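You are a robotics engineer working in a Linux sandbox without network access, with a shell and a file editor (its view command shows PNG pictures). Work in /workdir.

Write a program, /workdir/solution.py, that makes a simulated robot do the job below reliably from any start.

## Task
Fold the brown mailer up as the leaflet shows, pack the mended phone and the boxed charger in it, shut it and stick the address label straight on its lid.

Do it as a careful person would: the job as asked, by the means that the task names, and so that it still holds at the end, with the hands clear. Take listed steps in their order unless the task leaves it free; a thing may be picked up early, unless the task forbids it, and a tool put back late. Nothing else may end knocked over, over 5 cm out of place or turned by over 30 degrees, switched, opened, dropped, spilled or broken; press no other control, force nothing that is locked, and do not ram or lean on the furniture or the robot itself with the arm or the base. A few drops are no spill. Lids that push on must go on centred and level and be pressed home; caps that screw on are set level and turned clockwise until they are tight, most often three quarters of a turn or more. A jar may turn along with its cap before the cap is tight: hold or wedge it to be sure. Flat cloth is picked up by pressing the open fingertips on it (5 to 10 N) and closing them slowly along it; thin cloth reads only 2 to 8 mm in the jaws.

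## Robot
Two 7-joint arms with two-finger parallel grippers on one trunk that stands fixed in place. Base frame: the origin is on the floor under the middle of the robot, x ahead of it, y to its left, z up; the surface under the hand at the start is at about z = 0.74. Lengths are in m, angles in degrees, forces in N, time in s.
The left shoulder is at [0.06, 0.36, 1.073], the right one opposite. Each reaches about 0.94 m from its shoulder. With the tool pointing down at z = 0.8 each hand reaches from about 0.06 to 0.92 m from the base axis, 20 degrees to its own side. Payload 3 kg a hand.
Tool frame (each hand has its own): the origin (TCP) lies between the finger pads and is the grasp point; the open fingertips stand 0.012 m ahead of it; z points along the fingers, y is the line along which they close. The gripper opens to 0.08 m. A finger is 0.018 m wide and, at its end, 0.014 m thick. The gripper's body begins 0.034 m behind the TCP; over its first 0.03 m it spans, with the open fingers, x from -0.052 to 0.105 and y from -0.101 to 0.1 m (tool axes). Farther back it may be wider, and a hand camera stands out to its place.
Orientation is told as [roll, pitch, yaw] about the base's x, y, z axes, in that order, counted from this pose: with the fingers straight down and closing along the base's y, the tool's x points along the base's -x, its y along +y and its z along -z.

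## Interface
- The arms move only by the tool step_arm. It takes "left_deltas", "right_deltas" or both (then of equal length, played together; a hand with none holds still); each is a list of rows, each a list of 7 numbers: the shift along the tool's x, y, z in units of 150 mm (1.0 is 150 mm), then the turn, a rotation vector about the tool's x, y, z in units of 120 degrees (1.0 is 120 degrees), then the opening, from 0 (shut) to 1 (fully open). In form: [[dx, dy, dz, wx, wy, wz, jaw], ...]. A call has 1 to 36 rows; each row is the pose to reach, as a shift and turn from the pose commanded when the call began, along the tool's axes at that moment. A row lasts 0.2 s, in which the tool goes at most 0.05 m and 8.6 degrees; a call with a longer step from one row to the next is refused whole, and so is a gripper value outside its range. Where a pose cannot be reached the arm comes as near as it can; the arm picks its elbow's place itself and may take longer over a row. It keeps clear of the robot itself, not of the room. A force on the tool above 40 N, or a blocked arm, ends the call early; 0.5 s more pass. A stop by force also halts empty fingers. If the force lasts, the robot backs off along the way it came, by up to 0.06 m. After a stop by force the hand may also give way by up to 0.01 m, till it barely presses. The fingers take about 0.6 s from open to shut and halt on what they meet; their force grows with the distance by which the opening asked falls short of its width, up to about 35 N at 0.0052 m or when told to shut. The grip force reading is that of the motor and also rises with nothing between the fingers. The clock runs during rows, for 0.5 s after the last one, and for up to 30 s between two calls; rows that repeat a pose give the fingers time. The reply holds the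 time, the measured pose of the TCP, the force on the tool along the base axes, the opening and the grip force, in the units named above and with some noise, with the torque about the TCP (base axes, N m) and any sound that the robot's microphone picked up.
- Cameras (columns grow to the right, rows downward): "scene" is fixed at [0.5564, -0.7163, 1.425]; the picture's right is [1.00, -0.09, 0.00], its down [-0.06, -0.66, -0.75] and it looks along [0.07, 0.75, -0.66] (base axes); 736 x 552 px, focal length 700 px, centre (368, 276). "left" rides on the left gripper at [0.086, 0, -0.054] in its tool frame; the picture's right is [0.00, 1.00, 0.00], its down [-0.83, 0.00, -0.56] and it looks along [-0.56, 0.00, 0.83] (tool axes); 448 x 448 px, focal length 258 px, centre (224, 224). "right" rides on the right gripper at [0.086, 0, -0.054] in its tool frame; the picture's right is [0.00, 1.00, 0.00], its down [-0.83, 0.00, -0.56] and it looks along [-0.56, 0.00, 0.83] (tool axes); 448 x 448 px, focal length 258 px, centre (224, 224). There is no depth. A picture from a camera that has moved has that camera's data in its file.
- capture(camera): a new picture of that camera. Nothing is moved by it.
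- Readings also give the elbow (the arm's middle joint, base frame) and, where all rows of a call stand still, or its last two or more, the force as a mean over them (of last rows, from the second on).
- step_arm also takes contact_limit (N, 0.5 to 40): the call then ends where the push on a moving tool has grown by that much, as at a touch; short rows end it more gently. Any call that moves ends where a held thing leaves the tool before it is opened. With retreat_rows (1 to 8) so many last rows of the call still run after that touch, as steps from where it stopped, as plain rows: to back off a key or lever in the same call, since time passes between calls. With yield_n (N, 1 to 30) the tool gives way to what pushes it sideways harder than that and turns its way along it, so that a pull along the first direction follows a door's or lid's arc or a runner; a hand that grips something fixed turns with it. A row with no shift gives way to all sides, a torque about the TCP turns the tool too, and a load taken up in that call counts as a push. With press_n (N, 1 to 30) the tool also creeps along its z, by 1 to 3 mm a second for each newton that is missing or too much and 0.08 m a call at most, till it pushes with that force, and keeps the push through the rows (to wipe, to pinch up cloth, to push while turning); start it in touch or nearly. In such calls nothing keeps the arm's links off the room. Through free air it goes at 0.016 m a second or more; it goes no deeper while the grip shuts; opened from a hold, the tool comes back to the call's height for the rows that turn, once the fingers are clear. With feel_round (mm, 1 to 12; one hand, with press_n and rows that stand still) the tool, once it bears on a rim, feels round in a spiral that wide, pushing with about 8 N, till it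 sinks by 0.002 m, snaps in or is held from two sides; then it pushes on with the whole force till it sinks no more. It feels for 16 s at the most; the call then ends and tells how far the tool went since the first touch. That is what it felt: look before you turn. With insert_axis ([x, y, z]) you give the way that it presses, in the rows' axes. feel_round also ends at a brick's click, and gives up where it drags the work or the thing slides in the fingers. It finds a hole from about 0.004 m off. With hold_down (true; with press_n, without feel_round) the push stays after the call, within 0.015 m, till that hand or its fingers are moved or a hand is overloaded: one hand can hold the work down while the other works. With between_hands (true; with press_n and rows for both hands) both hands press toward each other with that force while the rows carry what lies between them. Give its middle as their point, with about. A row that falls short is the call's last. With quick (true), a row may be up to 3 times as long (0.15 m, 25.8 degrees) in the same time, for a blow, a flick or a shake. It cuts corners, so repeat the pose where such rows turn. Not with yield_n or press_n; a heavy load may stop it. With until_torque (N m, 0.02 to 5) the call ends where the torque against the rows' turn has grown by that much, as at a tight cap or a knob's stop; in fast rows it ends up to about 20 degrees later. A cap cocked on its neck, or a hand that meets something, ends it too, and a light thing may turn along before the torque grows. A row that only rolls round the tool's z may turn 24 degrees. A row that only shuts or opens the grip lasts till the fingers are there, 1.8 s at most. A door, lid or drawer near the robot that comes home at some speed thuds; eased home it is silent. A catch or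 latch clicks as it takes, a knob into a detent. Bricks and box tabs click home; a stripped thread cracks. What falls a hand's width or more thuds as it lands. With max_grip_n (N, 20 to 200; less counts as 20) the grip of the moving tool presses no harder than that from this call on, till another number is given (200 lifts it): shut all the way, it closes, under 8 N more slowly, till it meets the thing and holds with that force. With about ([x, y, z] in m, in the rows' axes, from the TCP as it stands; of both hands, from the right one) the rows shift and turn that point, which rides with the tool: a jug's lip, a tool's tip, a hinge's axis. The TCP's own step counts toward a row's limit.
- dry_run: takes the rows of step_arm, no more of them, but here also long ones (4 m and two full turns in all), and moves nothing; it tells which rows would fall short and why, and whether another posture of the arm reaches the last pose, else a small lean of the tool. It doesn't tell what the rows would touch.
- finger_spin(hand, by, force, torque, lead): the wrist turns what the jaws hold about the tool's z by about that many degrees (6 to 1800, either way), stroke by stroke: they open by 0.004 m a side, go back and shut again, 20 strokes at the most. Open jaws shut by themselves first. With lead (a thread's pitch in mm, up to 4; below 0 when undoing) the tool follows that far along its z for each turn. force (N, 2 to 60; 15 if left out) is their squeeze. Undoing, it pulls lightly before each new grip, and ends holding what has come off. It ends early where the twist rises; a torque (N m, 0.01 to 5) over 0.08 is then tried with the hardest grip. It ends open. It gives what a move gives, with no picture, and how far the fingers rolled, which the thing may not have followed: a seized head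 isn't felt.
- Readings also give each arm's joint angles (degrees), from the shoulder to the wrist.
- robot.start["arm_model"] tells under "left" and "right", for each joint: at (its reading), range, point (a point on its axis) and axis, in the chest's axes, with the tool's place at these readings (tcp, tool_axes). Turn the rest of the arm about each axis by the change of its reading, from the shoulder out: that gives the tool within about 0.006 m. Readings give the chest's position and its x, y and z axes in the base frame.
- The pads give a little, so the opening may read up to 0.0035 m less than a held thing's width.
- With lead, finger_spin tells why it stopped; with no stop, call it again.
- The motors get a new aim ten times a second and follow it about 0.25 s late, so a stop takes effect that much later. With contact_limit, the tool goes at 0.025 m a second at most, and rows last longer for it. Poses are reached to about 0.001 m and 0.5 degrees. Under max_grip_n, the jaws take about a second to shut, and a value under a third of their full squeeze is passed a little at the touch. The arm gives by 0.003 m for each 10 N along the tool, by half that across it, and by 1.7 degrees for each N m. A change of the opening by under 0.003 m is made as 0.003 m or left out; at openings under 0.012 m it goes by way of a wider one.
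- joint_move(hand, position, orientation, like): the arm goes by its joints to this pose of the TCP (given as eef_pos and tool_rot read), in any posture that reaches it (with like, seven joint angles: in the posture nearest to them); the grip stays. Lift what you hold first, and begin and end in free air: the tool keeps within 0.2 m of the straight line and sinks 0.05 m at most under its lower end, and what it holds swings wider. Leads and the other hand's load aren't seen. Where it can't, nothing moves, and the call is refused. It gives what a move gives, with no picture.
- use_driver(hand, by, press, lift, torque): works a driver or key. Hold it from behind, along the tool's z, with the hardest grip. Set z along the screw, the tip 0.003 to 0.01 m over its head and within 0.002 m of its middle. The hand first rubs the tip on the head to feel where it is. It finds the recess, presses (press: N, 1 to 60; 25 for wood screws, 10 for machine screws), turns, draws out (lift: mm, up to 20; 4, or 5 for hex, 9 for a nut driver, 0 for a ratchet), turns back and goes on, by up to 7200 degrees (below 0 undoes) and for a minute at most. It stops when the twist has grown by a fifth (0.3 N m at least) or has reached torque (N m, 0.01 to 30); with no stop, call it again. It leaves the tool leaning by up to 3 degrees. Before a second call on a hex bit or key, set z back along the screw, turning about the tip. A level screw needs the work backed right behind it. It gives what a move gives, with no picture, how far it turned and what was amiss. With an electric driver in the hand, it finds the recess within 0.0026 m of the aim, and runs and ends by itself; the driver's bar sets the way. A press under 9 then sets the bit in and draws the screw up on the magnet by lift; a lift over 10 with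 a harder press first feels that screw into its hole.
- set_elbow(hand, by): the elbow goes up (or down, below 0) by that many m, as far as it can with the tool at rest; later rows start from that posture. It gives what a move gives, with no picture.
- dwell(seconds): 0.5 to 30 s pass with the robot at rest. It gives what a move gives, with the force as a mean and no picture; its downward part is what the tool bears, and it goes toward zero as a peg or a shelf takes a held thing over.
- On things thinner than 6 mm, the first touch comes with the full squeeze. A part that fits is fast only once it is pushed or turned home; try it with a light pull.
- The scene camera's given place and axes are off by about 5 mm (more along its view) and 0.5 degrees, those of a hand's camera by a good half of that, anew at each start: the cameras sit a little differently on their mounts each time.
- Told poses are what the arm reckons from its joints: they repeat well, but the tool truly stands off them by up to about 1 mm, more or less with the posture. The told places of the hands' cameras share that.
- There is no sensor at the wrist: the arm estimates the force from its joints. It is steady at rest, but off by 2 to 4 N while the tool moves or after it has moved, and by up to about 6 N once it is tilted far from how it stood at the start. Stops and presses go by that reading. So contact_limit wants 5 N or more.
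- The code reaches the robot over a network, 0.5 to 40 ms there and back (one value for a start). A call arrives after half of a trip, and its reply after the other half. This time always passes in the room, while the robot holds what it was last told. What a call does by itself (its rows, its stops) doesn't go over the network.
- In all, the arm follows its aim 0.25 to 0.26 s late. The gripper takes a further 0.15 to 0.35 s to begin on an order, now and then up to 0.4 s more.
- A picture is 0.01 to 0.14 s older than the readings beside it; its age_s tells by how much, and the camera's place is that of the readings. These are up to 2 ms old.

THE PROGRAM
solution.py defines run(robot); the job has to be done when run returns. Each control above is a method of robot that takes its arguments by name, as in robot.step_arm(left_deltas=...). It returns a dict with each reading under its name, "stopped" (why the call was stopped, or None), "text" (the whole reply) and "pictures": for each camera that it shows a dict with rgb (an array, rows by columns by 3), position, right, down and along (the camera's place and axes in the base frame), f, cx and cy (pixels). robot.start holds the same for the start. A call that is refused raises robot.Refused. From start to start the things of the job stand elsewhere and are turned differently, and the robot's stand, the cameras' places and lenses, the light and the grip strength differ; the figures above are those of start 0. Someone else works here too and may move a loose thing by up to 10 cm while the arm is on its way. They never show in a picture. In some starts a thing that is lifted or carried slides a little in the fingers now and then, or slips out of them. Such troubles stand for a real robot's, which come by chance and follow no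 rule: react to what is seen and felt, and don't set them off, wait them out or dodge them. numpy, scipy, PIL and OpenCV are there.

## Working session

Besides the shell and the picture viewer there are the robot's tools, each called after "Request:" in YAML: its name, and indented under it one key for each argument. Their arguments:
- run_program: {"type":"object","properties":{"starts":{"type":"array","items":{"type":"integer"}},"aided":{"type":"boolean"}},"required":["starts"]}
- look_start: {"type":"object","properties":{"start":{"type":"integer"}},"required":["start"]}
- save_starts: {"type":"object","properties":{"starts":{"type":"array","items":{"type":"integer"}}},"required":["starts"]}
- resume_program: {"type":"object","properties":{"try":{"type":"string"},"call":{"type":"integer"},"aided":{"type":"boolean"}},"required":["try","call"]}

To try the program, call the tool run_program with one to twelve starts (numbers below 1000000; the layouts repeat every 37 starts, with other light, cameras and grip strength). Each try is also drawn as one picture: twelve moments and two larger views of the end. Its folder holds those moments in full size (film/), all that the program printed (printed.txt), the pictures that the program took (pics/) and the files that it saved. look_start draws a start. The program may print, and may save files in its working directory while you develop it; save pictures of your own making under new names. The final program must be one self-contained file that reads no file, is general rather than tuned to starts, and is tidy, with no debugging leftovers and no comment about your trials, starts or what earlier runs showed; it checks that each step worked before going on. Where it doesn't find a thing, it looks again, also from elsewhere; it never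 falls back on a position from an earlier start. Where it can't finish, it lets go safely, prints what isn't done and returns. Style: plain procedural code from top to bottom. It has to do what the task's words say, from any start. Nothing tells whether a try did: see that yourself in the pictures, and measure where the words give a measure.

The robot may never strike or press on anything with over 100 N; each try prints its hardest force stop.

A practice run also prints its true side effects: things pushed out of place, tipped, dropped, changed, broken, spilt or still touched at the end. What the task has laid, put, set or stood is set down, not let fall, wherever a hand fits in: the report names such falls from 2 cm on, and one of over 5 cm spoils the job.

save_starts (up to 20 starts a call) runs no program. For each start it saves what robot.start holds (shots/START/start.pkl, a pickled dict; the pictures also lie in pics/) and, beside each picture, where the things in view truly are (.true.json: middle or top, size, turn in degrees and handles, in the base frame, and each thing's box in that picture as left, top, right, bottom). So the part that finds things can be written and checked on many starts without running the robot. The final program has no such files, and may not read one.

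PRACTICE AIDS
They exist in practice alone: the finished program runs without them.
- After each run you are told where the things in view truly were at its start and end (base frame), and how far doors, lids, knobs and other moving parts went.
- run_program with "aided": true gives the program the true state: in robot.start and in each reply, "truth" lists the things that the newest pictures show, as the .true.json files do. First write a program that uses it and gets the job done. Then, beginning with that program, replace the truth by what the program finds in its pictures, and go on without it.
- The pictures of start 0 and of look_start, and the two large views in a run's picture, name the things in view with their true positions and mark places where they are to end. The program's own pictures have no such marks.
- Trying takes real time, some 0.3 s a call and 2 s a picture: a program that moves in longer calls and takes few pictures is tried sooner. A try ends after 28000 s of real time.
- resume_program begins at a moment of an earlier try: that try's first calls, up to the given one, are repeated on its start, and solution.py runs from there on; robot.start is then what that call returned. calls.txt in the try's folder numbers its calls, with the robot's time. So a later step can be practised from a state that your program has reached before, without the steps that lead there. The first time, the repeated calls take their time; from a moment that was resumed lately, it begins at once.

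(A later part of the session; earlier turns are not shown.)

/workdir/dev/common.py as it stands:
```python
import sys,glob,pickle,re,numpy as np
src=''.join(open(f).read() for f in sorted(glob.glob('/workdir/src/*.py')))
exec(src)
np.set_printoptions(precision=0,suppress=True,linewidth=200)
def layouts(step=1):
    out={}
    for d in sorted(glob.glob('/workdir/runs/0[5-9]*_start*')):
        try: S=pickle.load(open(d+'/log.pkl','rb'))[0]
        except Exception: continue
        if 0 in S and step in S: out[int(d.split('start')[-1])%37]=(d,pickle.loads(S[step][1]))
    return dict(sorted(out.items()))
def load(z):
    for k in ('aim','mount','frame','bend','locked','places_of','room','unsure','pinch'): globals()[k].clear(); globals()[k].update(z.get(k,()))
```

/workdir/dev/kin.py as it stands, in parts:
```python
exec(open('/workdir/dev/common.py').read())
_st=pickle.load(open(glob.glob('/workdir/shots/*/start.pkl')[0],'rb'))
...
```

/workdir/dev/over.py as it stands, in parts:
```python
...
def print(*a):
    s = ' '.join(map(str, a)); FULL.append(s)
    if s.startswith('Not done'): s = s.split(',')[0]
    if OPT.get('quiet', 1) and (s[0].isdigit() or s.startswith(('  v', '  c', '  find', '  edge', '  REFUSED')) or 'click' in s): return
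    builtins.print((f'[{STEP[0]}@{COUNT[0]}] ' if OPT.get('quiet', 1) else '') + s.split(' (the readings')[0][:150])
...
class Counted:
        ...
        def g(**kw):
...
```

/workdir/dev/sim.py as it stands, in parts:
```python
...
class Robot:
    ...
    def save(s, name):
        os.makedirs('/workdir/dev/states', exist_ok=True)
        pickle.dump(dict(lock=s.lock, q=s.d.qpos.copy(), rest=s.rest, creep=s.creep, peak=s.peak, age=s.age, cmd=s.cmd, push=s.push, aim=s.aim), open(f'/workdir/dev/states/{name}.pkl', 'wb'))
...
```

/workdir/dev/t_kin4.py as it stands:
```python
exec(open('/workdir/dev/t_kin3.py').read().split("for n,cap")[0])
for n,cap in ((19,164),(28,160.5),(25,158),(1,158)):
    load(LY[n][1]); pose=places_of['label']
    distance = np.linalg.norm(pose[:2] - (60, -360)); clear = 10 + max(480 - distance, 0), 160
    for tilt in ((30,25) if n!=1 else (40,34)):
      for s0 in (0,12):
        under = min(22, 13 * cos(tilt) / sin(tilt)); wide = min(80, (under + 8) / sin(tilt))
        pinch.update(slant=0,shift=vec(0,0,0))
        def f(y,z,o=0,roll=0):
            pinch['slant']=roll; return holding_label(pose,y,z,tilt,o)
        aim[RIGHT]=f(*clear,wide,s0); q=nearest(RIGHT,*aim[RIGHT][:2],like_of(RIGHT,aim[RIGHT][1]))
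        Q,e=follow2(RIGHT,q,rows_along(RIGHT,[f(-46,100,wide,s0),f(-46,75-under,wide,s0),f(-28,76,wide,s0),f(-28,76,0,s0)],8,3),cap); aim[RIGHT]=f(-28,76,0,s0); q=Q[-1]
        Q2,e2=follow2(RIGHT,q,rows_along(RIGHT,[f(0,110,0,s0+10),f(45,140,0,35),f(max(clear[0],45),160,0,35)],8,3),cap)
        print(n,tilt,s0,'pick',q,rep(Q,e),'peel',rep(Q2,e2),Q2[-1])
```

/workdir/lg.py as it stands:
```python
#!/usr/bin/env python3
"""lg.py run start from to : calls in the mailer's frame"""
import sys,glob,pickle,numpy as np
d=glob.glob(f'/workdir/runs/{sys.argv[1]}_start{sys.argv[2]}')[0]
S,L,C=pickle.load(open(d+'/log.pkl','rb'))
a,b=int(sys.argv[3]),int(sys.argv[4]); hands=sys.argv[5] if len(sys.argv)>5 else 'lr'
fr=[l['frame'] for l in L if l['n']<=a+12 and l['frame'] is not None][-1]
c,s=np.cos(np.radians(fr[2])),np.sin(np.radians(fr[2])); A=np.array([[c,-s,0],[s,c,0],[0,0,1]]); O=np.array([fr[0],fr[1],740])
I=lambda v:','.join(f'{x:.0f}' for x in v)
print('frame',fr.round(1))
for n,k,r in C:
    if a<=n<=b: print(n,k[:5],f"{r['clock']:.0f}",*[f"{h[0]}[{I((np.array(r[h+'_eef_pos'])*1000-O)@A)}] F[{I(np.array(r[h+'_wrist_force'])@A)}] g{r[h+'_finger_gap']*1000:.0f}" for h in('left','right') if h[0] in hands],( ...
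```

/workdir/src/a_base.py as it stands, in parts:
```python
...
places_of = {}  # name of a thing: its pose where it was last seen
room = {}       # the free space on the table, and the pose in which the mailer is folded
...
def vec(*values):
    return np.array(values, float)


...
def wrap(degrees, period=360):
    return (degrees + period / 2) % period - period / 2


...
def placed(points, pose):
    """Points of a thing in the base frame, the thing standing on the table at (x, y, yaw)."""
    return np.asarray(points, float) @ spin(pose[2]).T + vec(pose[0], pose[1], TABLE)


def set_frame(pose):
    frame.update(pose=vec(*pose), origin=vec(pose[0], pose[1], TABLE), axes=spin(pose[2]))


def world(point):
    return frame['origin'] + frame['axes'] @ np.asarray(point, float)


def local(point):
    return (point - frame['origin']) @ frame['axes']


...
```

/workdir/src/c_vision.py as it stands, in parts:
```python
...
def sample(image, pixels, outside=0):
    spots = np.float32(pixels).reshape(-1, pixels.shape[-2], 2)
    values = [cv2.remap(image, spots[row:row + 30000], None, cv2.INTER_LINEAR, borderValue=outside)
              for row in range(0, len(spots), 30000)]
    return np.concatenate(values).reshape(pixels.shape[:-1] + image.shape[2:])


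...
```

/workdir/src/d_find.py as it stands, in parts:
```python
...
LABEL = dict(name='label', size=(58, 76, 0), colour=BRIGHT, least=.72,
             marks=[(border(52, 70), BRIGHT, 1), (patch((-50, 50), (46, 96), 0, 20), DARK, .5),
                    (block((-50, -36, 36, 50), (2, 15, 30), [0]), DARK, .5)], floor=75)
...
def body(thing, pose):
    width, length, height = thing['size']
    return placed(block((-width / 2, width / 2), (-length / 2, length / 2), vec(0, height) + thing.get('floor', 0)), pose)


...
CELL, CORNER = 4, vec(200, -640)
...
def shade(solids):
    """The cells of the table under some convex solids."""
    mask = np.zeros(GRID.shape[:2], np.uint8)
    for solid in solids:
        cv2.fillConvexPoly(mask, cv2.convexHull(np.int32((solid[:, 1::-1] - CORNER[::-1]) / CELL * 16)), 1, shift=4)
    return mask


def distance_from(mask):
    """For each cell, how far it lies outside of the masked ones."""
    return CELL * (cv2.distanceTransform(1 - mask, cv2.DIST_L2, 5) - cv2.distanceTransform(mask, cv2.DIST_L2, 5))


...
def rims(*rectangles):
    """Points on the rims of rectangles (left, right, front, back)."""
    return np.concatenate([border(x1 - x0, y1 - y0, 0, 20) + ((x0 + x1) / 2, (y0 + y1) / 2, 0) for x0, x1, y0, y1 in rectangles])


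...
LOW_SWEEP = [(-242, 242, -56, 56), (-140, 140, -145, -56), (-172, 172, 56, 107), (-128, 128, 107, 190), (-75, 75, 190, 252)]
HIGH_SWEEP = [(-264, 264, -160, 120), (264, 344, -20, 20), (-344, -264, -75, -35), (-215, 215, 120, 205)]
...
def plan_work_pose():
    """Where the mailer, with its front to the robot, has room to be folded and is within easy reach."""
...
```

```bash
cd /workdir && sed -i 's/for tilt in ((30,25) if n!=1 else (40,34)):/for tilt in ((30,24,20) if n!=1 else ()):/; s/for s0 in (0,12):/for s0 in ((0,-10,-18) if n==19 else (0,10,20)):/' dev/t_kin4.py && python3 dev/t_kin4.py | cut -c1-135
```

```text
19 30 0 pick [-126.   33.   75.  164. -148.   16.    5.] q4<164 q5 -148..-100 q6>8 q7<5 peel q4<164 q5 -147..-91 q6>16 q7<16 [-158.   -
19 30 -10 pick [-130.   45.   65.  163. -133.   12.  -28.] q4<164 q5 -133..-92 q6>3 q7<-27 peel q4<164 q5 -132..-90 q6>13 q7<9 [-142.  
19 30 -18 pick [-130.   47.   58.  163. -114.    5.  -52.] q4<169 q5 -116..-84 q6>-2 q7<-51 peel q4<164 q5 -126..-90 q6>8 q7<6 [-136.  
19 24 0 pick [-125.   31.   74.  164. -131.   15.  -10.] q4<164 q5 -131..-90 q6>5 q7<-10 peel q4<164 q5 -130..-80 q6>14 q7<-1 [-148.   
19 24 -10 pick [-126.   38.   65.  163. -118.    9.  -35.] q4<167 q5 -118..-84 q6>-4 q7<-34 peel q4<164 q5 -117..-78 q6>11 q7<-4 [-132.
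19 24 -18 pick [-116.   31.   52.  164.  -95.   -5.  -59.] q4<168 q5 -99..-78 q6>-5 q7<-59 peel q4<164 q5 -110..-77 q6>-3 q7<-4 [-125. 
19 20 0 pick [-123.   27.   74.  164. -120.   13.  -17.] q4<165 q5 -120..-85 q6>-6 q7<-17 peel q4<164 q5 -119..-73 q6>10 q7<-11 [-152. 
19 20 -10 pick [-123.   32.   65.  164. -105.    7.  -42.] q4<168 q5 -106..-80 q6>7 q7<-42 peel q4<164 q5 -105..-71 q6>4 q7<-11 [-133. 
19 20 -18 pick [-144.   68.   69.  167.  -95.   38.  -70.] q4<167 q5 -97..-74 q6>38 q7<-63 peel q4<167 q5 -98..-71 q6>6 q7<-11 [-131.  
28 30 0 pick [ -95.   18.   76.  160. -142.   19.   39.] q4<160 q5 -142..-103 q6>11 q7<39 peel q4<160 q5 -145..-108 q6>-33 q7<95 SHORT 
28 30 10 pick [-162.   -3.  155.  159. -133.   16.   50.] q4<163 q5 -136..-102 q6>13 q7<53 peel q4<161 q5 -127..-75 q6>17 q7<43 [-157. 
28 30 20 pick [-119.   -4.  118.  162. -111.   24.   35.] q4<165 q5 -113..-99 q6>20 q7<40 peel q4<162 q5 -106..-70 q6>26 q7<30 [-119.  
28 24 0 pick [ -97.   22.   75.  160. -126.   18.   18.] q4<160 q5 -126..-93 q6>9 q7<18 peel q4<160 q5 -164..-95 q6>-33 q7<109 SHORT [-
28 24 10 pick [-129.   -8.  120.  157. -125.    7.   41.] q4<163 q5 -130..-93 q6>2 q7<48 peel q4<161 q5 -115..-60 q6>9 q7<30 [-117.  -1
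28 24 20 pick [ -79.    7.   75.  162. -101.   29.   17.] q4<163 q5 -104..-91 q6>25 q7<17 peel q4<162 q5 -97..-71 q6>28 q7<15 [-67.  18
28 20 0 pick [ -97.   22.   74.  160. -114.   17.    7.] q4<161 q5 -114..-87 q6>6 q7<7 peel q4<161 q5 -111..-51 q6>12 q7<6 [-113.  -13.
28 20 10 pick [ -76.    7.   63.  161. -105.   16.   13.] q4<163 q5 -106..-88 q6>15 q7<13 peel q4<161 q5 -100..-67 q6>15 q7<10 [-58.  1
28 20 20 pick [-88.  14.  82. 162. -96.  36.   8.] q4<162 q5 -103..-87 q6>36 q7<8 peel q4<161 q5 -92..-72 q6>36 q7<6 [-67.  19.  72. 13
25 30 0 pick [-131.   -7.  140.  155. -137.   11.   70.] q4<160 q5 -141..-103 q6>8 q7<75 peel q4<159 q5 -129..-59 q6>11 q7<60 [-122.  -
25 30 10 pick [ -96.  -13.  108.  157. -107.   11.   47.] q4<162 q5 -111..-96 q6>8 q7<53 peel q4<159 q5 -100..-48 q6>10 q7<41 [-95. -19
25 30 20 pick [-64.  25.  79. 159. -97.  55.  28.] q4<160 q5 -99..-92 q6>54 q7<29 peel q4<158 q5 -94..-79 q6>56 q7<27 [-55.  26.  74. 1
25 24 0 pick [-129.  -10.  134.  152. -132.    2.   63.] q4<160 q5 -137..-93 q6>-3 q7<68 peel q4<159 q5 -120..-44 q6>2 q7<51 [-103.  -1
25 24 10 pick [-67.  13.  74. 160. -97.  30.  24.] q4<161 q5 -101..-90 q6>30 q7<24 peel q4<159 q5 -93..-39 q6>28 q7<21 [-97. -19. 112. 
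25 24 20 pick [-70.  38.  83. 158. -95.  65.  19.] q4<158 q5 -97..-86 q6>64 q7<19 peel q4<157 q5 -93..-79 q6>66 q7<19 [-58.  35.  79. 1
25 20 0 pick [ -60.   11.   59.  158. -106.   13.   25.] q4<160 q5 -107..-87 q6>13 q7<25 peel q4<160 q5 -99..-59 q6>13 q7<20 [-43.  17.
25 20 10 pick [-78.  31.  82. 159. -96.  44.  14.] q4<159 q5 -102..-85 q6>44 q7<14 peel q4<159 q5 -93..-71 q6>46 q7<13 [-54.  28.  73. 
25 20 20 pick [-70.  39.  82. 157. -92.  64.  15.] q4<157 q5 -94..-82 q6>64 q7<15 peel q4<156 q5 -89..-77 q6>66 q7<14 [-58.  36.  79. 1
```

```bash
cd /workdir && python3 -c "
from PIL import Image
im=Image.open('runs/075_start56/film/10_760s.png'); print(im.size); w,h=im.size
im.crop((int(w*.1),int(h*.05),int(w*.65),int(h*.75))).resize((700,668)).save('view/a.png')"; sed -n '300,412p' runs/075_start48/calls.txt >/dev/null; awk '$1>=555 && $1<=625 {printf "%s:%s:%s ", $1,$2,substr($4,1,1)}' runs/075_start48/calls.txt; ls runs/075_start48/film
```

```text
(640, 400)
555:1047.9:j 556:1049.5:j 557:1049.6:c 558:1049.6:c 559:1052.5:j 560:1054.6:s 561:1058.4:s 562:1059.9:s 563:1059.9:c 564:1062.5:j 565:1064.4:s 566:1065.7:s 567:1067.0:s 568:1074.8:s 569:1076.9:s 570:1078.6:s 571:1080.3:s 572:1082.0:s 573:1083.9:s 574:1084.7:s 575:1086.5:j 576:1089.4:s 577:1092.4:s 578:1093.6:j 579:1096.5:s 580:1099.4:s 581:1102.1:j 582:1103.7:s 583:1106.2:j 584:1106.2:c 585:1106.3:c 586:1109.3:j 587:1111.5:s 588:1115.3:s 589:1116.8:s 590:1116.8:c 591:1119.6:j 592:1122.3:s 593:1123.6:s 594:1125.0:s 595:1132.7:s 596:1134.8:s 597:1136.1:s 598:1137.1:s 599:1138.8:s 600:1139.9:s 601:1142.7:j 602:1144.3:s 603:1147.0:j 604:1147.0:c 605:1147.0:c 606:1149.1:j 607:1151.2:s 608:1154.8:s 609:1156.3:s 610:1156.3:c 611:1158.0:j 612:1160.1:s 613:1163.9:s 614:1168.0:s 615:1171.1:s 616:1173.2:s 617:1180.8:s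 618:1182.5:s 619:1184.2:s 620:1185.5:s 621:1187.0:j 622:1188.7:j 623:1189.9:s 624:1189.9:c 625:1189.9:c 00_0s.png
01_64s.png
02_101s.png
03_143s.png
04_211s.png
05_300s.png
06_418s.png
07_586s.png
08_807s.png
09_955s.png
10_1117s.png
11_1300s.png
```

View /workdir/view/a.png

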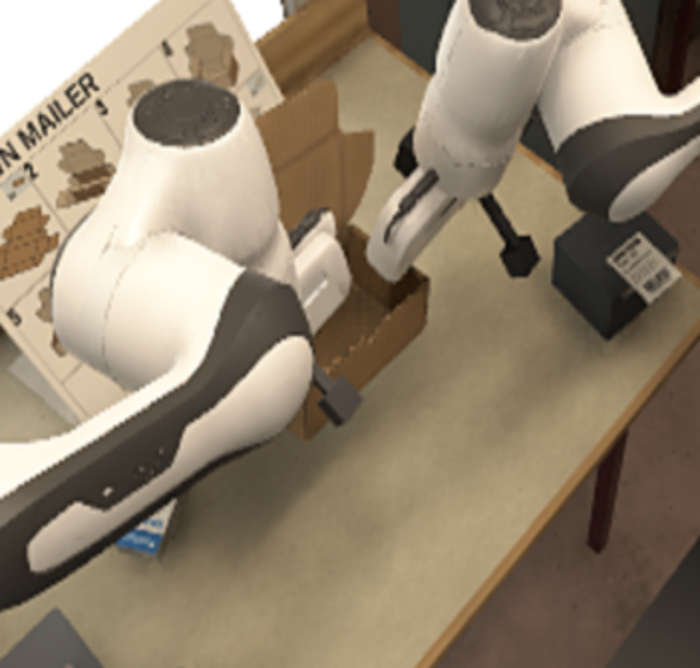

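```bash
cd /workdir && python3 - <<'E'
import pickle
S,L,C=pickle.load(open('runs/076_start48/log.pkl','rb')); print(S[21][0],S[22][0])
a,b=S[21][0],S[22][0]
import os; os.system(f'./lg.py 076 48 {a} {b}')
I=lambda v:','.join(f'{x:.0f}' for x in v)
for n,k,r in C:
    if a+9<=n<=b: print(n,I(r['left_joint angles']),I([1000*x for x in r['left_elbow']]),'|',I(r['right_joint angles']),I([1000*x for x in r['right_elbow']]))
E
python3 -c "
from PIL import Image
im=Image.open('/workdir/runs/075_start48/film/10_1117s.png'); im.save('/workdir/view/a.png')"; ls runs/075_start48/pics | grep png | tail -32 | tr '\n' ' '
```

```text
frame [671.  -26.1 264.8]
538 joint 1029 l[-135,-41,160] F[1,1,2] g80 r[142,1,292] F[-1,0,-0] g80 
539 step_ 1032 l[-134,-41,83] F[1,0,2] g80 r[142,1,292] F[-1,1,0] g80 
540 step_ 1036 l[-134,-41,75] F[0,1,1] g80 r[142,1,292] F[-1,1,1] g80 stopped in row 17 (left hand):
541 step_ 1037 l[-133,-41,74] F[-2,-2,21] g80 r[142,0,292] F[-1,1,0] g80 
543 joint 1040 l[-133,-41,74] F[-1,-2,21] g80 r[25,123,240] F[-0,0,0] g80 
544 step_ 1042 l[-133,-41,74] F[-2,-2,22] g80 r[25,123,182] F[-0,-0,-1] g36 
545 step_ 1043 l[-133,-41,74] F[-2,-3,22] g80 r[25,130,149] F[-1,2,1] g36 
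546 step_ 1045 l[-133,-41,74] F[-1,-2,22] g80 r[25,130,148] F[-2,-0,1] g3 
547 step_ 1052 l[-133,-40,74] F[1,2,21] g80 r[25,-15,167] F[-2,-1,4] g3 
548 step_ 1054 l[-133,-40,74] F[1,2,21] g80 r[25,10,174] F[-3,-1,3] g3 
549 step_ 1056 l[-133,-40,74] F[1,2,21] g80 r[26,10,173] F[-2,-2,1] g36 
550 step_ 1058 l[-133,-40,74] F[0,-0,23] g80 r[25,-35,191] F[-1,-1,1] g36 
551 step_ 1059 l[-131,-40,229] F[1,-0,-1] g80 r[25,-35,191] F[-2,-1,0] g36 
552 step_ 1060 l[-130,-40,228] F[2,-0,0] g80 r[25,-35,240] F[-2,-1,-0] g36 
553 joint 1063 l[-130,-40,228] F[2,-0,-0] g80 r[142,1,292] F[-2,0,-0] g36 
554 step_ 1066 l[-130,-40,228] F[2,-0,-1] g80 r[143,-1,292] F[-1,1,0] g80 
555 joint 1068 l[-135,-25,292] F[-1,1,0] g80 r[143,-1,292] F[-1,0,0] g80 
537 557
546 -40,68,67,115,-106,51,79 342,498,1162 | 2,58,34,67,-41,55,-44 363,-305,1183
547 -40,68,67,115,-106,51,79 342,499,1161 | 25,28,10,119,-128,52,60 254,-254,1313
548 -40,68,67,115,-106,51,79 342,499,1161 | 22,29,10,114,-125,44,54 263,-261,1309
549 -40,68,67,115,-106,51,79 342,499,1161 | 22,29,10,113,-124,44,54 263,-261,1309
550 -40,68,67,115,-106,50,79 342,499,1161 | 24,22,11,121,-122,46,54 232,-266,1334
551 -48,58,84,118,-88,60,69 305,506,1232 | 24,22,11,122,-122,46,54 232,-266,1334
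552 -47,58,84,118,-88,60,69 305,506,1232 | 23,17,11,122,-117,43,48 208,-279,1352
553 -47,58,84,118,-88,60,69 305,505,1232 | -47,48,82,103,-48,71,-11 283,-483,1277
554 -47,58,84,118,-88,60,69 305,506,1232 | -48,47,82,104,-48,71,-11 282,-482,1279
555 -39,51,81,98,-51,74,-6 308,456,1262 | -48,47,82,104,-48,71,-11 282,-482,1279
559_left.png 560_right.png 564_left.png 570_right.png 582_left.png 586_left.png 587_right.png 591_left.png 597_right.png 606_left.png 610_left.png 611_right.png 617_right.png 639_left.png 640_right.png 646_right.png 660_left.png 661_right.png 666_right.png 681_left.png 682_right.png 684_right.png 694_left.png 697_left.png 713_left.png 714_right.png 715_left.png 716_right.png 739_left.png 740_right.png 741_left.png 742_right.png 
```

```bash
cd /workdir && cat > dev/t_drift.py <<'E'
exec(open('/workdir/dev/common.py').read())
I=lambda v:','.join(f'{x:.0f}' for x in v)
for d in sorted(sum([glob.glob(f'/workdir/runs/{r}_start*') for r in sys.argv[1:]],[])):
    try: S=pickle.load(open(d+'/log.pkl','rb'))[0]
    except Exception: continue
    if 14 not in S or 1 not in S: continue
    Z={k:pickle.loads(S[k][1]) for k in S}; g=Z[1]['room']['goal']; set_frame(g)
    f=lambda k: I(np.r_[local(vec(*Z[k]['frame']['pose'][:2],740))[:2],wrap(Z[k]['frame']['pose'][2]-g[2])]) if k in Z else '-'
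    print(d.split('/')[-1].replace('start',''),*[f(k) for k in (5,6,7,9,10,13,19)],sep=' | ')
E
python3 dev/t_drift.py 068 069 076
```

```text
068_13 | -0,-0,0 | 2,1,1 | 0,1,1 | 1,6,0 | 2,11,1 | -5,17,-1 | -5,21,-1
068_14 | -1,1,-0 | -1,1,-0 | -1,3,0 | -1,4,1 | -3,8,1 | -10,12,-1 | -11,13,-1
068_15 | -1,1,0 | -1,1,1 | -1,1,1 | -1,2,1 | -0,2,-0 | -3,9,-1 | -1,9,-1
068_17 | 0,1,-0 | 1,2,0 | 1,2,1 | 2,4,0 | 1,0,0 | -7,6,-1 | -5,8,-1
068_18 | -1,-0,-0 | -2,-0,0 | -2,2,0 | -2,3,1 | -2,0,1 | -7,3,-0 | -9,4,-0
068_19 | -2,1,0 | -2,2,0 | -2,3,1 | -1,4,1 | -3,0,2 | -8,5,0 | -7,5,1
068_20 | 1,0,-0 | 1,-1,0 | 1,-0,0 | 2,2,-1 | 1,11,-1 | -5,15,-2 | -4,16,-1
068_21 | -1,0,0 | -1,0,0 | -0,-0,0 | -1,-4,1 | -2,6,1 | -8,10,-1 | -8,11,-1
068_23 | -0,1,0 | -0,0,0 | -0,0,0 | -1,-2,1 | -0,11,1 | -1,17,1 | -2,16,-0
068_24 | 1,1,-0 | 1,2,0 | 2,4,1 | 1,6,1 | -0,5,1 | -6,10,0 | -8,12,0
068_26 | -1,1,-0 | -1,2,0 | -2,4,0 | -2,6,1 | -2,11,0 | -9,16,-1 | -7,19,-1
068_4 | -1,1,-0 | -2,0,0 | -2,2,0 | -2,9,1 | -2,24,1 | -7,27,-0 | -9,29,-1
069_14 | -0,0,0 | -0,0,0 | -0,2,1 | 1,0,0 | -0,10,-0 | -9,18,-3 | -8,21,-3
069_19 | -1,3,-1 | -1,3,-0 | -1,6,1 | 2,11,-1 | 1,7,-0 | -4,12,-2 | -4,17,-1
069_21 | -0,1,-0 | -0,1,0 | -1,1,0 | -1,-3,0 | -3,-5,-0 | -10,-1,-2 | -8,-2,-2
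069_25 | 1,1,0 | 1,0,1 | 1,1,1 | -1,1,2 | -0,4,1 | -7,8,1 | -10,5,0
069_27 | -1,1,-0 | -1,1,0 | -1,2,0 | -1,3,0 | -2,3,1 | -7,8,-0 | -7,9,-1
069_28 | -0,0,-0 | -0,0,0 | 0,1,1 | -0,1,1 | 1,2,1 | -6,7,-1 | -6,8,-2
069_29 | 1,1,0 | -2,1,1 | -0,1,1 | 1,4,0 | 2,9,1 | -4,12,0 | -5,15,0
069_30 | -0,2,-1 | -0,2,-0 | -0,3,0 | 1,5,-0 | 1,4,-0 | -5,7,-1 | -5,9,-2
069_31 | 0,1,-0 | -0,6,1 | 0,9,2 | 0,11,1 | -0,6,1 | -5,10,0 | -5,12,1
069_32 | 0,1,-0 | 0,1,1 | 0,5,1 | 0,8,1 | -0,2,1 | -6,7,-0 | -5,8,1
069_35 | 2,0,-0 | 2,1,0 | 2,2,0 | 3,3,0 | 3,2,0 | -3,5,-0 | -4,5,-0
069_36 | 1,1,-0 | 1,4,1 | 1,4,1 | 1,5,1 | 1,2,1 | -5,5,-0 | -7,5,-1
076_43 | 1,1,0 | 2,2,0 | 2,13,2 | 2,16,2 | 2,21,2 | -2,25,1 | -3,26,1
076_44 | 0,1,0 | 0,1,1 | 0,16,4 | 0,23,4 | -1,30,3 | -6,36,2 | -9,41,1
076_48 | 1,-1,-0 | 1,-1,0 | 2,1,1 | 2,3,1 | -2,23,-4 | -5,28,-5 | -4,30,-5
076_56 | 1,0,-0 | 1,0,-0 | 1,0,0 | 1,1,1 | 1,11,2 | -2,15,0 | -3,17,-0
076_62 | 2,1,0 | 1,1,0 | 1,4,1 | 1,5,1 | 2,7,1 | -1,12,0 | -1,12,1
076_68 | -0,2,-0 | -0,3,-0 | 0,4,0 | -0,7,1 | -1,29,-0 | -5,33,-0 | -7,35,-1
```

```bash
cd /workdir && cat > dev/t_room.py <<'E'
exec(open('/workdir/dev/common.py').read())
LY=pickle.load(open('/workdir/dev/ly.pkl','rb'))
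def clear(dist,rects,pose):
    return sample(dist,((placed(rims(*rects),pose)[:,:2]-CORNER)[None,:,::-1]/CELL),-99).min()
OLD=list(HIGH_SWEEP); HIGH_SWEEP[1]=(264,344,-20,55)
for n,(d,z) in LY.items():
    load(z); lab=shade([body(LABEL,places_of['label'])]); L=distance_from(lab); T=distance_from(room['tall']); F=distance_from(room['low'])
    g=room['goal']; room['tall']=room['tall']|lab; h=plan_work_pose()
    f=lambda g:np.array([clear(L,HIGH_SWEEP,g),clear(T,HIGH_SWEEP[1:2],g),clear(T,OLD,g),clear(T,LOW_SWEEP,g),clear(F,LOW_SWEEP,g)])
    if abs(g-h).max()>1 or f(h)[:2].min()<18: print(n,g,f(g),h,f(h))
E
python3 dev/t_room.py
```

```text
5 [495.  20. -90.] [48. 15. 18. 73. 18.] [495.  20. -90.] [48. 15. 18. 73. 18.]
6 [ 595.  -10. -106.] [-20. -10.  19.  26.  42.] [595.  25. -74.] [67.  9.  9. 30.  7.]
8 [500. -20. -90.] [14. 59. 34. 40. 58.] [500. -10. -90.] [22. 61. 38. 40. 48.]
9 [590.   5. -90.] [53.  6. 20. 42. 37.] [590.  20. -90.] [68. 19. 33. 44. 22.]
10 [490.  85. -90.] [11. 12. 20. 68. 53.] [490.  80. -94.] [31. 33. 17. 69. 55.]
12 [495. -30. -90.] [67. 12. 32. 64. 20.] [495. -35. -94.] [60. 20. 42. 65. 22.]
15 [490.  65. -94.] [-20.   0.  26.  13.  22.] [ 490.   70. -102.] [29. 46. 19.  8. 14.]
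16 [540. -20. -90.] [50. 18. 47. 80. 58.] [540. -15. -90.] [54. 23. 48. 80. 53.]
17 [495. -20. -90.] [-4.  6. 41. 33. 58.] [495.   0. -94.] [20. 33. 63. 39. 35.]
19 [ 490. -120.  -82.] [ 40.  18.  11.  11. 104.] [ 490. -120.  -82.] [ 40.  18.  11.  11. 104.]
23 [490.  10. -90.] [ 9. 11. 21. 18. 28.] [490.  10. -94.] [32. 33. 20. 21. 25.]
24 [595.  15. -90.] [-1. -3. 23. 57. 75.] [595.  30. -94.] [21. 22. 36. 52. 57.]
25 [530. 110. -90.] [50. 18. 18. 26. 28.] [530. 110. -90.] [50. 18. 18. 26. 28.]
26 [595.  95. -90.] [51. 15. 19. 33. 43.] [595. 100. -90.] [56. 20. 23. 33. 38.]
32 [595. -20. -90.] [ 18.  19.  24.  45. 110.] [595. -15. -90.] [ 22.  18.  28.  46. 105.]
34 [640.  70. -90.] [-7. 14. 19. 48. 68.] [645.  85. -94.] [18. 36. 26. 41. 50.]
```

```bash
cd /workdir && cat > dev/t_room.py <<'E'
exec(open('/workdir/dev/common.py').read())
LY=pickle.load(open('/workdir/dev/ly.pkl','rb'))
def clear(dist,rects,pose):
    return sample(dist,((placed(rims(*rects),pose)[:,:2]-CORNER)[None,:,::-1]/CELL),-99).min()
for n,(d,z) in LY.items():
    load(z); room['tall']=room['tall']|shade([body(LABEL,places_of['label'])]); T=distance_from(room['tall']); g=plan_work_pose(); set_frame(g)
    P=[vec(*world((0,y,0))[:2],g[2]) for y in (0,15,30)]
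    a=vec(*[clear(T,[(264,344,-20,20)],p) for p in P]); b=vec(*[clear(T,[(264,344,-88,-48),(200,264,-160,50)],p) for p in P])
    if a.min()<20: print(n,g,a,b)
E
python3 dev/t_room.py
```

```text
1 [560.  70. -74.] [19. 33. 48.] [-41. -27. -17.]
5 [495.  20. -90.] [18. 16. 16.] [34. 26. 23.]
6 [ 595.   10. -106.] [19.  6. -1.] [49. 46. 44.]
9 [590.   5. -90.] [20. 14.  9.] [46. 40. 35.]
10 [490.  85. -90.] [44. 29. 15.] [53. 45. 37.]
12 [495. -30. -90.] [32. 23. 15.] [72. 63. 54.]
15 [490.  65. -94.] [ 17.   0. -16.] [31. 29. 28.]
17 [495. -20. -90.] [21.  6. -4.] [51. 48. 49.]
19 [ 490. -120.  -82.] [18. 32. 47.] [-45. -33. -19.]
22 [590. -35. -86.] [19. 32. 45.] [-22. -23. -17.]
23 [490.  10. -90.] [43. 28. 14.] [48. 41. 37.]
24 [595.  15. -90.] [26. 11.  2.] [45. 40. 35.]
25 [530. 110. -90.] [18. 22. 25.] [ 2.  6. 10.]
26 [595.  95. -90.] [19. 15. 15.] [23. 19. 19.]
28 [535.  15. -90.] [19. 23. 25.] [ 4.  7. 11.]
34 [640.  70. -90.] [26. 13. -2.] [46. 40. 33.]
```

```bash
cd /workdir && wc -l src/*.py && cat src/a_base.py src/b_motion.py
```

```text
  123 src/a_base.py
  148 src/b_motion.py
  163 src/c_vision.py
  246 src/d_find.py
  214 src/e_look.py
  310 src/f_fold.py
  206 src/g_lid.py
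   68 src/h_run.py
 1478 total
"""Fold the mailer, pack the phone and the charger, shut the lid and stick the label on it.

Lengths are in mm and angles in degrees. The mailer's frame has its origin on the table under the
middle of the base, X along the base to the right, Y towards the lid and Z up.
"""
import itertools
import re

import cv2
import numpy as np
from scipy.spatial.transform import Rotation

LEFT, RIGHT = -1, 1
NAME = {LEFT: 'left', RIGHT: 'right'}
DOWN = np.diag([-1., 1., -1.])
STAY = (None, None, None)
TABLE = 740.

robot = None
reading = {}    # the newest readings
aim = {}        # hand: place, rotation and opening that it was last told
mount = {}      # hand: shift and turn by which its camera sits off the told place
frame = {}      # origin and axes of the mailer
bend = {}       # panel: angle at its crease
locked = set()  # panels that can no longer move
unsure = set()  # panels that have been handled since they were last measured
places_of = {}  # name of a thing: its pose where it was last seen
room = {}       # the free space on the table, and the pose in which the mailer is folded
pinch = {}      # how the label sits in the fingers


class Trouble(Exception):
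    """A step did not work."""


# ---------------------------------------------------------------- geometry

def vec(*values):
    return np.array(values, float)


def sin(degrees):
    return np.sin(np.radians(degrees))


def cos(degrees):
    return np.cos(np.radians(degrees))


def wrap(degrees, period=360):
    return (degrees + period / 2) % period - period / 2


def turn(axis, degrees):
    return cv2.Rodrigues(vec(*axis) * np.radians(degrees))[0]


def spin(degrees):
    return turn((0, 0, 1), degrees)


def block(*spans):
    return vec(*itertools.product(*spans))


def patch(xs, ys, z=0, step=12):
    """Points spread over a level rectangle."""
    return block(*[np.linspace(*span, 2 + int(abs(span[1] - span[0]) / step)) for span in (xs, ys)], [z])


def border(width, length, z=0, step=12):
    points = patch((-width / 2, width / 2), (-length / 2, length / 2), z, step)
    return points[(abs(points[:, 0]) == width / 2) | (abs(points[:, 1]) == length / 2)]


def placed(points, pose):
    """Points of a thing in the base frame, the thing standing on the table at (x, y, yaw)."""
    return np.asarray(points, float) @ spin(pose[2]).T + vec(pose[0], pose[1], TABLE)


def set_frame(pose):
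    frame.update(pose=vec(*pose), origin=vec(pose[0], pose[1], TABLE), axes=spin(pose[2]))


def world(point):
    return frame['origin'] + frame['axes'] @ np.asarray(point, float)


def local(point):
    return (point - frame['origin']) @ frame['axes']


def both_halves(half):
    return half + [(-x, y) for x, y in half[::-1]]


# panel: the panel that it hangs on, and its outline, which ends with the crease
PANELS = {'base': (None, both_halves([(-91, 51.5), (-91, -51.5)])),
          'front wall': ('base', both_halves([(-87.5, -51.5), (-87.5, -109.5)])),
          'back wall': ('base', both_halves([(87.5, 51.5), (87.5, 109.4)])),
          'lid': ('back wall', both_halves([(79.5, 109.4), (79.5, 209.1)])),
          'tuck': ('lid', both_halves([(74.5, 209.1), (74.5, 239), (68.6, 253), (54.5, 259)]))}
for half in NAME:
    for panel, parent, outline in (
            ('front ear', 'front wall', [(87.5, -107), (110, -106), (135, -90), (135, -54), (87.5, -54)]),
            ('back ear', 'back wall', [(87.5, 54), (135, 54), (135, 90), (110, 106), (87.5, 107)]),
            ('outer wall', 'base', [(91, -52), (149, -52), (149, 52), (91, 52)]),
            ('wall top', ('outer wall', half), [(149, -48), (155.6, -48), (155.6, 48), (149, 48)]),
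            ('inner wall', ('wall top', half), [(155.6, -48), (211.5, -45.5), (211.5, 45.5), (155.6, 48)]),
            ('wing', 'lid', [(79.5, 111), (100, 120), (117, 138), (128, 153), (128, 183), (79.5, 202)])):
        PANELS[panel, half] = parent, [(half * x, y) for x, y in outline[::half]]


def mailer_solids(angles):
    """Corners of each panel, 3 mm thick, in the mailer's frame."""
    motions, solids = {None: (np.eye(3), np.zeros(3))}, []
    for panel, (parent, outline) in PANELS.items():
        rotation, shift = motions[parent]
        pivot, axis = vec(*outline[0], 1.5), vec(*outline[0], 0) - vec(*outline[-1], 0)
        fold = turn(axis / np.linalg.norm(axis), angles.get(panel, 0))
        rotation, shift = motions[panel] = rotation @ fold, shift + rotation @ (pivot - fold @ pivot)
        solids.append(vec(*[(x, y, z) for z in (0, 3) for x, y in outline]) @ rotation.T + shift)
    return solids


# ---------------------------------------------------------------- moving the hands

def measured(hand):
    rotation = Rotation.from_euler('xyz', reading[NAME[hand] + '_tool_rot'], degrees=True).as_matrix() @ DOWN
    return vec(*reading[NAME[hand] + '_eef_pos']) * 1000, rotation


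def gap(hand):
    return reading[NAME[hand] + '_finger_gap'] * 1000


def fell_short():
    return 'out of reach' in reading['text']


def check(condition, complaint):
    if not condition:
        raise Trouble(complaint)


def rows_along(hand, way, step, swing):
    """Poses from the present aim through the waypoints (place, rotation, opening; None keeps one)."""
    place, rotation, opening = aim[hand]
    rows = []
    for point in way:
        to, to_rotation, opening = [old if new is None else new for old, new in zip((place, rotation, opening), point)]
        axis = Rotation.from_matrix(rotation.T @ to_rotation).as_rotvec(degrees=True)
        count = max(1, int(np.ceil(max(np.linalg.norm(to - place) / step, np.linalg.norm(axis) / swing) - 1e-6)))
        rows += [(place + share * (to - place), rotation @ turn(axis, share), opening) for share in np.arange(1, count + 1) / count]
        place, rotation = to, to_rotation
    return rows


def go(hand, *way, step=40., swing=8., exact=True, **options):
    """Move a hand through waypoints. Tells whether a touch that was asked for ended the move."""
    rows, pressing = rows_along(hand, way, step, swing), 'press_n' in options
    while rows:
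        place, rotation, _ = aim[hand]
        batch, rows = rows[:36], rows[36:]
        deltas = [np.r_[rotation.T @ (to - place) / 150, Rotation.from_matrix(rotation.T @ to_rotation).as_rotvec(degrees=True) / 120,
                        np.clip(opening / 80, 0, 1)].tolist() for to, to_rotation, opening in batch]
        reading.update(robot.step_arm(**{NAME[hand] + '_deltas': deltas}, **options))
        stopped = reading['stopped'] or ('a pose is out of reach' if exact and fell_short() else '')
        aim[hand] = (*measured(hand), batch[-1][2]) if stopped or pressing or fell_short() else batch[-1]
        released = re.search(r'row (\d+).*held thing left', stopped)
        if released:
            rows = [] if pressing else rows_along(hand, batch[int(released[1]) - 1:] + rows, step, swing)
        elif stopped:
            check('as much as was asked' in stopped, stopped)
            return True
    return False


def at(side, point, camera, lean=(0, 0), finger=(0, 0), opening=0, back=0):
    """Hand pose that puts a point of the fingertips at a point of the mailer's frame.

    All is told for the right side and mirrored for the left. camera: bearing of the hand's camera;
    lean: how far the wrist leans from upright, and its bearing; finger: the tip's point (tool x, y);
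    back: how far the hand is drawn back along its fingers.
    """
    mirror = np.diag([side, 1., 1.])
    rotation = turn((-sin(lean[1]), cos(lean[1]), 0), lean[0]) @ spin(camera - 180) @ DOWN
    place = vec(*point) - rotation @ vec(*finger, 12 + back)
    return world(mirror @ place), frame['axes'] @ mirror @ rotation @ np.diag([1., side, 1.]), opening


def raised(pose, by):
    return pose[0] + vec(0, 0, by), pose[1], pose[2]


def jaws(hand, opening):
    go(hand, (None, None, opening), STAY)


def let_go(hand, opening=40):
    jaws(hand, opening)
    go(hand, raised(aim[hand], 50))


def touch_down(hand, depth, limit=6):
    """Lower the hand slowly till it meets something, and tell how far it went."""
    start = aim[hand][0][2]
    check(go(hand, raised(aim[hand], -depth), step=.8, contact_limit=limit), 'the hand met nothing')
    return start - aim[hand][0][2]


def downward(hand, pull=0):
    """Down, or that many degrees from it towards the robot, in the axes of a tool."""
    return (aim[hand][1].T @ vec(-sin(pull), 0, -cos(pull))).tolist()


def hold_down(hand, newtons, pull=0):
    go(hand, *[STAY] * 5, press_n=newtons, hold_down=True, insert_axis=downward(hand, pull))


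def outward(hand, bearing):
    """A bearing of the base frame as a hand sees it: 0 is to its own side, -90 is towards the robot."""
    return wrap(hand * bearing + 90)


def cross(hand, place, rotation):
    """Swing the arm to a pose in free air, its elbow out and away from the other arm. Tells whether it could."""
    camera = outward(hand, np.degrees(np.arctan2(rotation[1, 0], rotation[0, 0])))
    posture = [-70, 55, 75, 140, -80, 60, float(np.clip(-35 - camera, -200, 110))]
    angles = Rotation.from_matrix(rotation @ DOWN).as_euler('xyz', degrees=True)
    try:
        reading.update(robot.joint_move(hand=NAME[hand], position=(place / 1000).tolist(), orientation=angles.tolist(), like=posture))
    except robot.Refused:
        return False
    aim[hand] = (*measured(hand), aim[hand][2])
    check(not reading['stopped'], reading['stopped'])
    return True


def rise(hand, height):
    if aim[hand][0][2] < TABLE + height - 15:
        go(hand, *[raised(aim[hand], by) for by in (4, 12, TABLE + height - aim[hand][0][2])], exact=False)


def nearer_hand():
    return LEFT if frame['pose'][1] > 0 else RIGHT


def innermost_first():
    return sorted(NAME, key=lambda hand: -hand * aim[hand][0][1])


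def bend_wrist(hand):
    """Turn the tool about the sixth joint, since the arm cannot swing while that is stretched."""
    *_, sixth, seventh = reading[NAME[hand] + '_joint angles']
    place, rotation, _ = aim[hand]
    go(hand, (place + (0, 0, 30), rotation @ turn((hand * sin(seventh), cos(seventh), 0), max(30 - sixth, 0)), None), exact=False)


def travel(hand, pose, height=160):
    """Rise, cross over at a safe height above the table, and sink to the pose."""
    rise(hand, height)
    drop = max(0, TABLE + height - pose[0][2])
    above = raised(pose, drop)
    crossed = cross(hand, *above[:2])
    if not crossed:
        bend_wrist(hand)
        crossed = cross(hand, *above[:2])
    if crossed and not drop and abs(aim[hand][2] - pose[2]) < 1:
        return
    go(hand, above, STAY, *[raised(pose, by) for by in (30, 16, 7, 2) if by < drop], pose)
```

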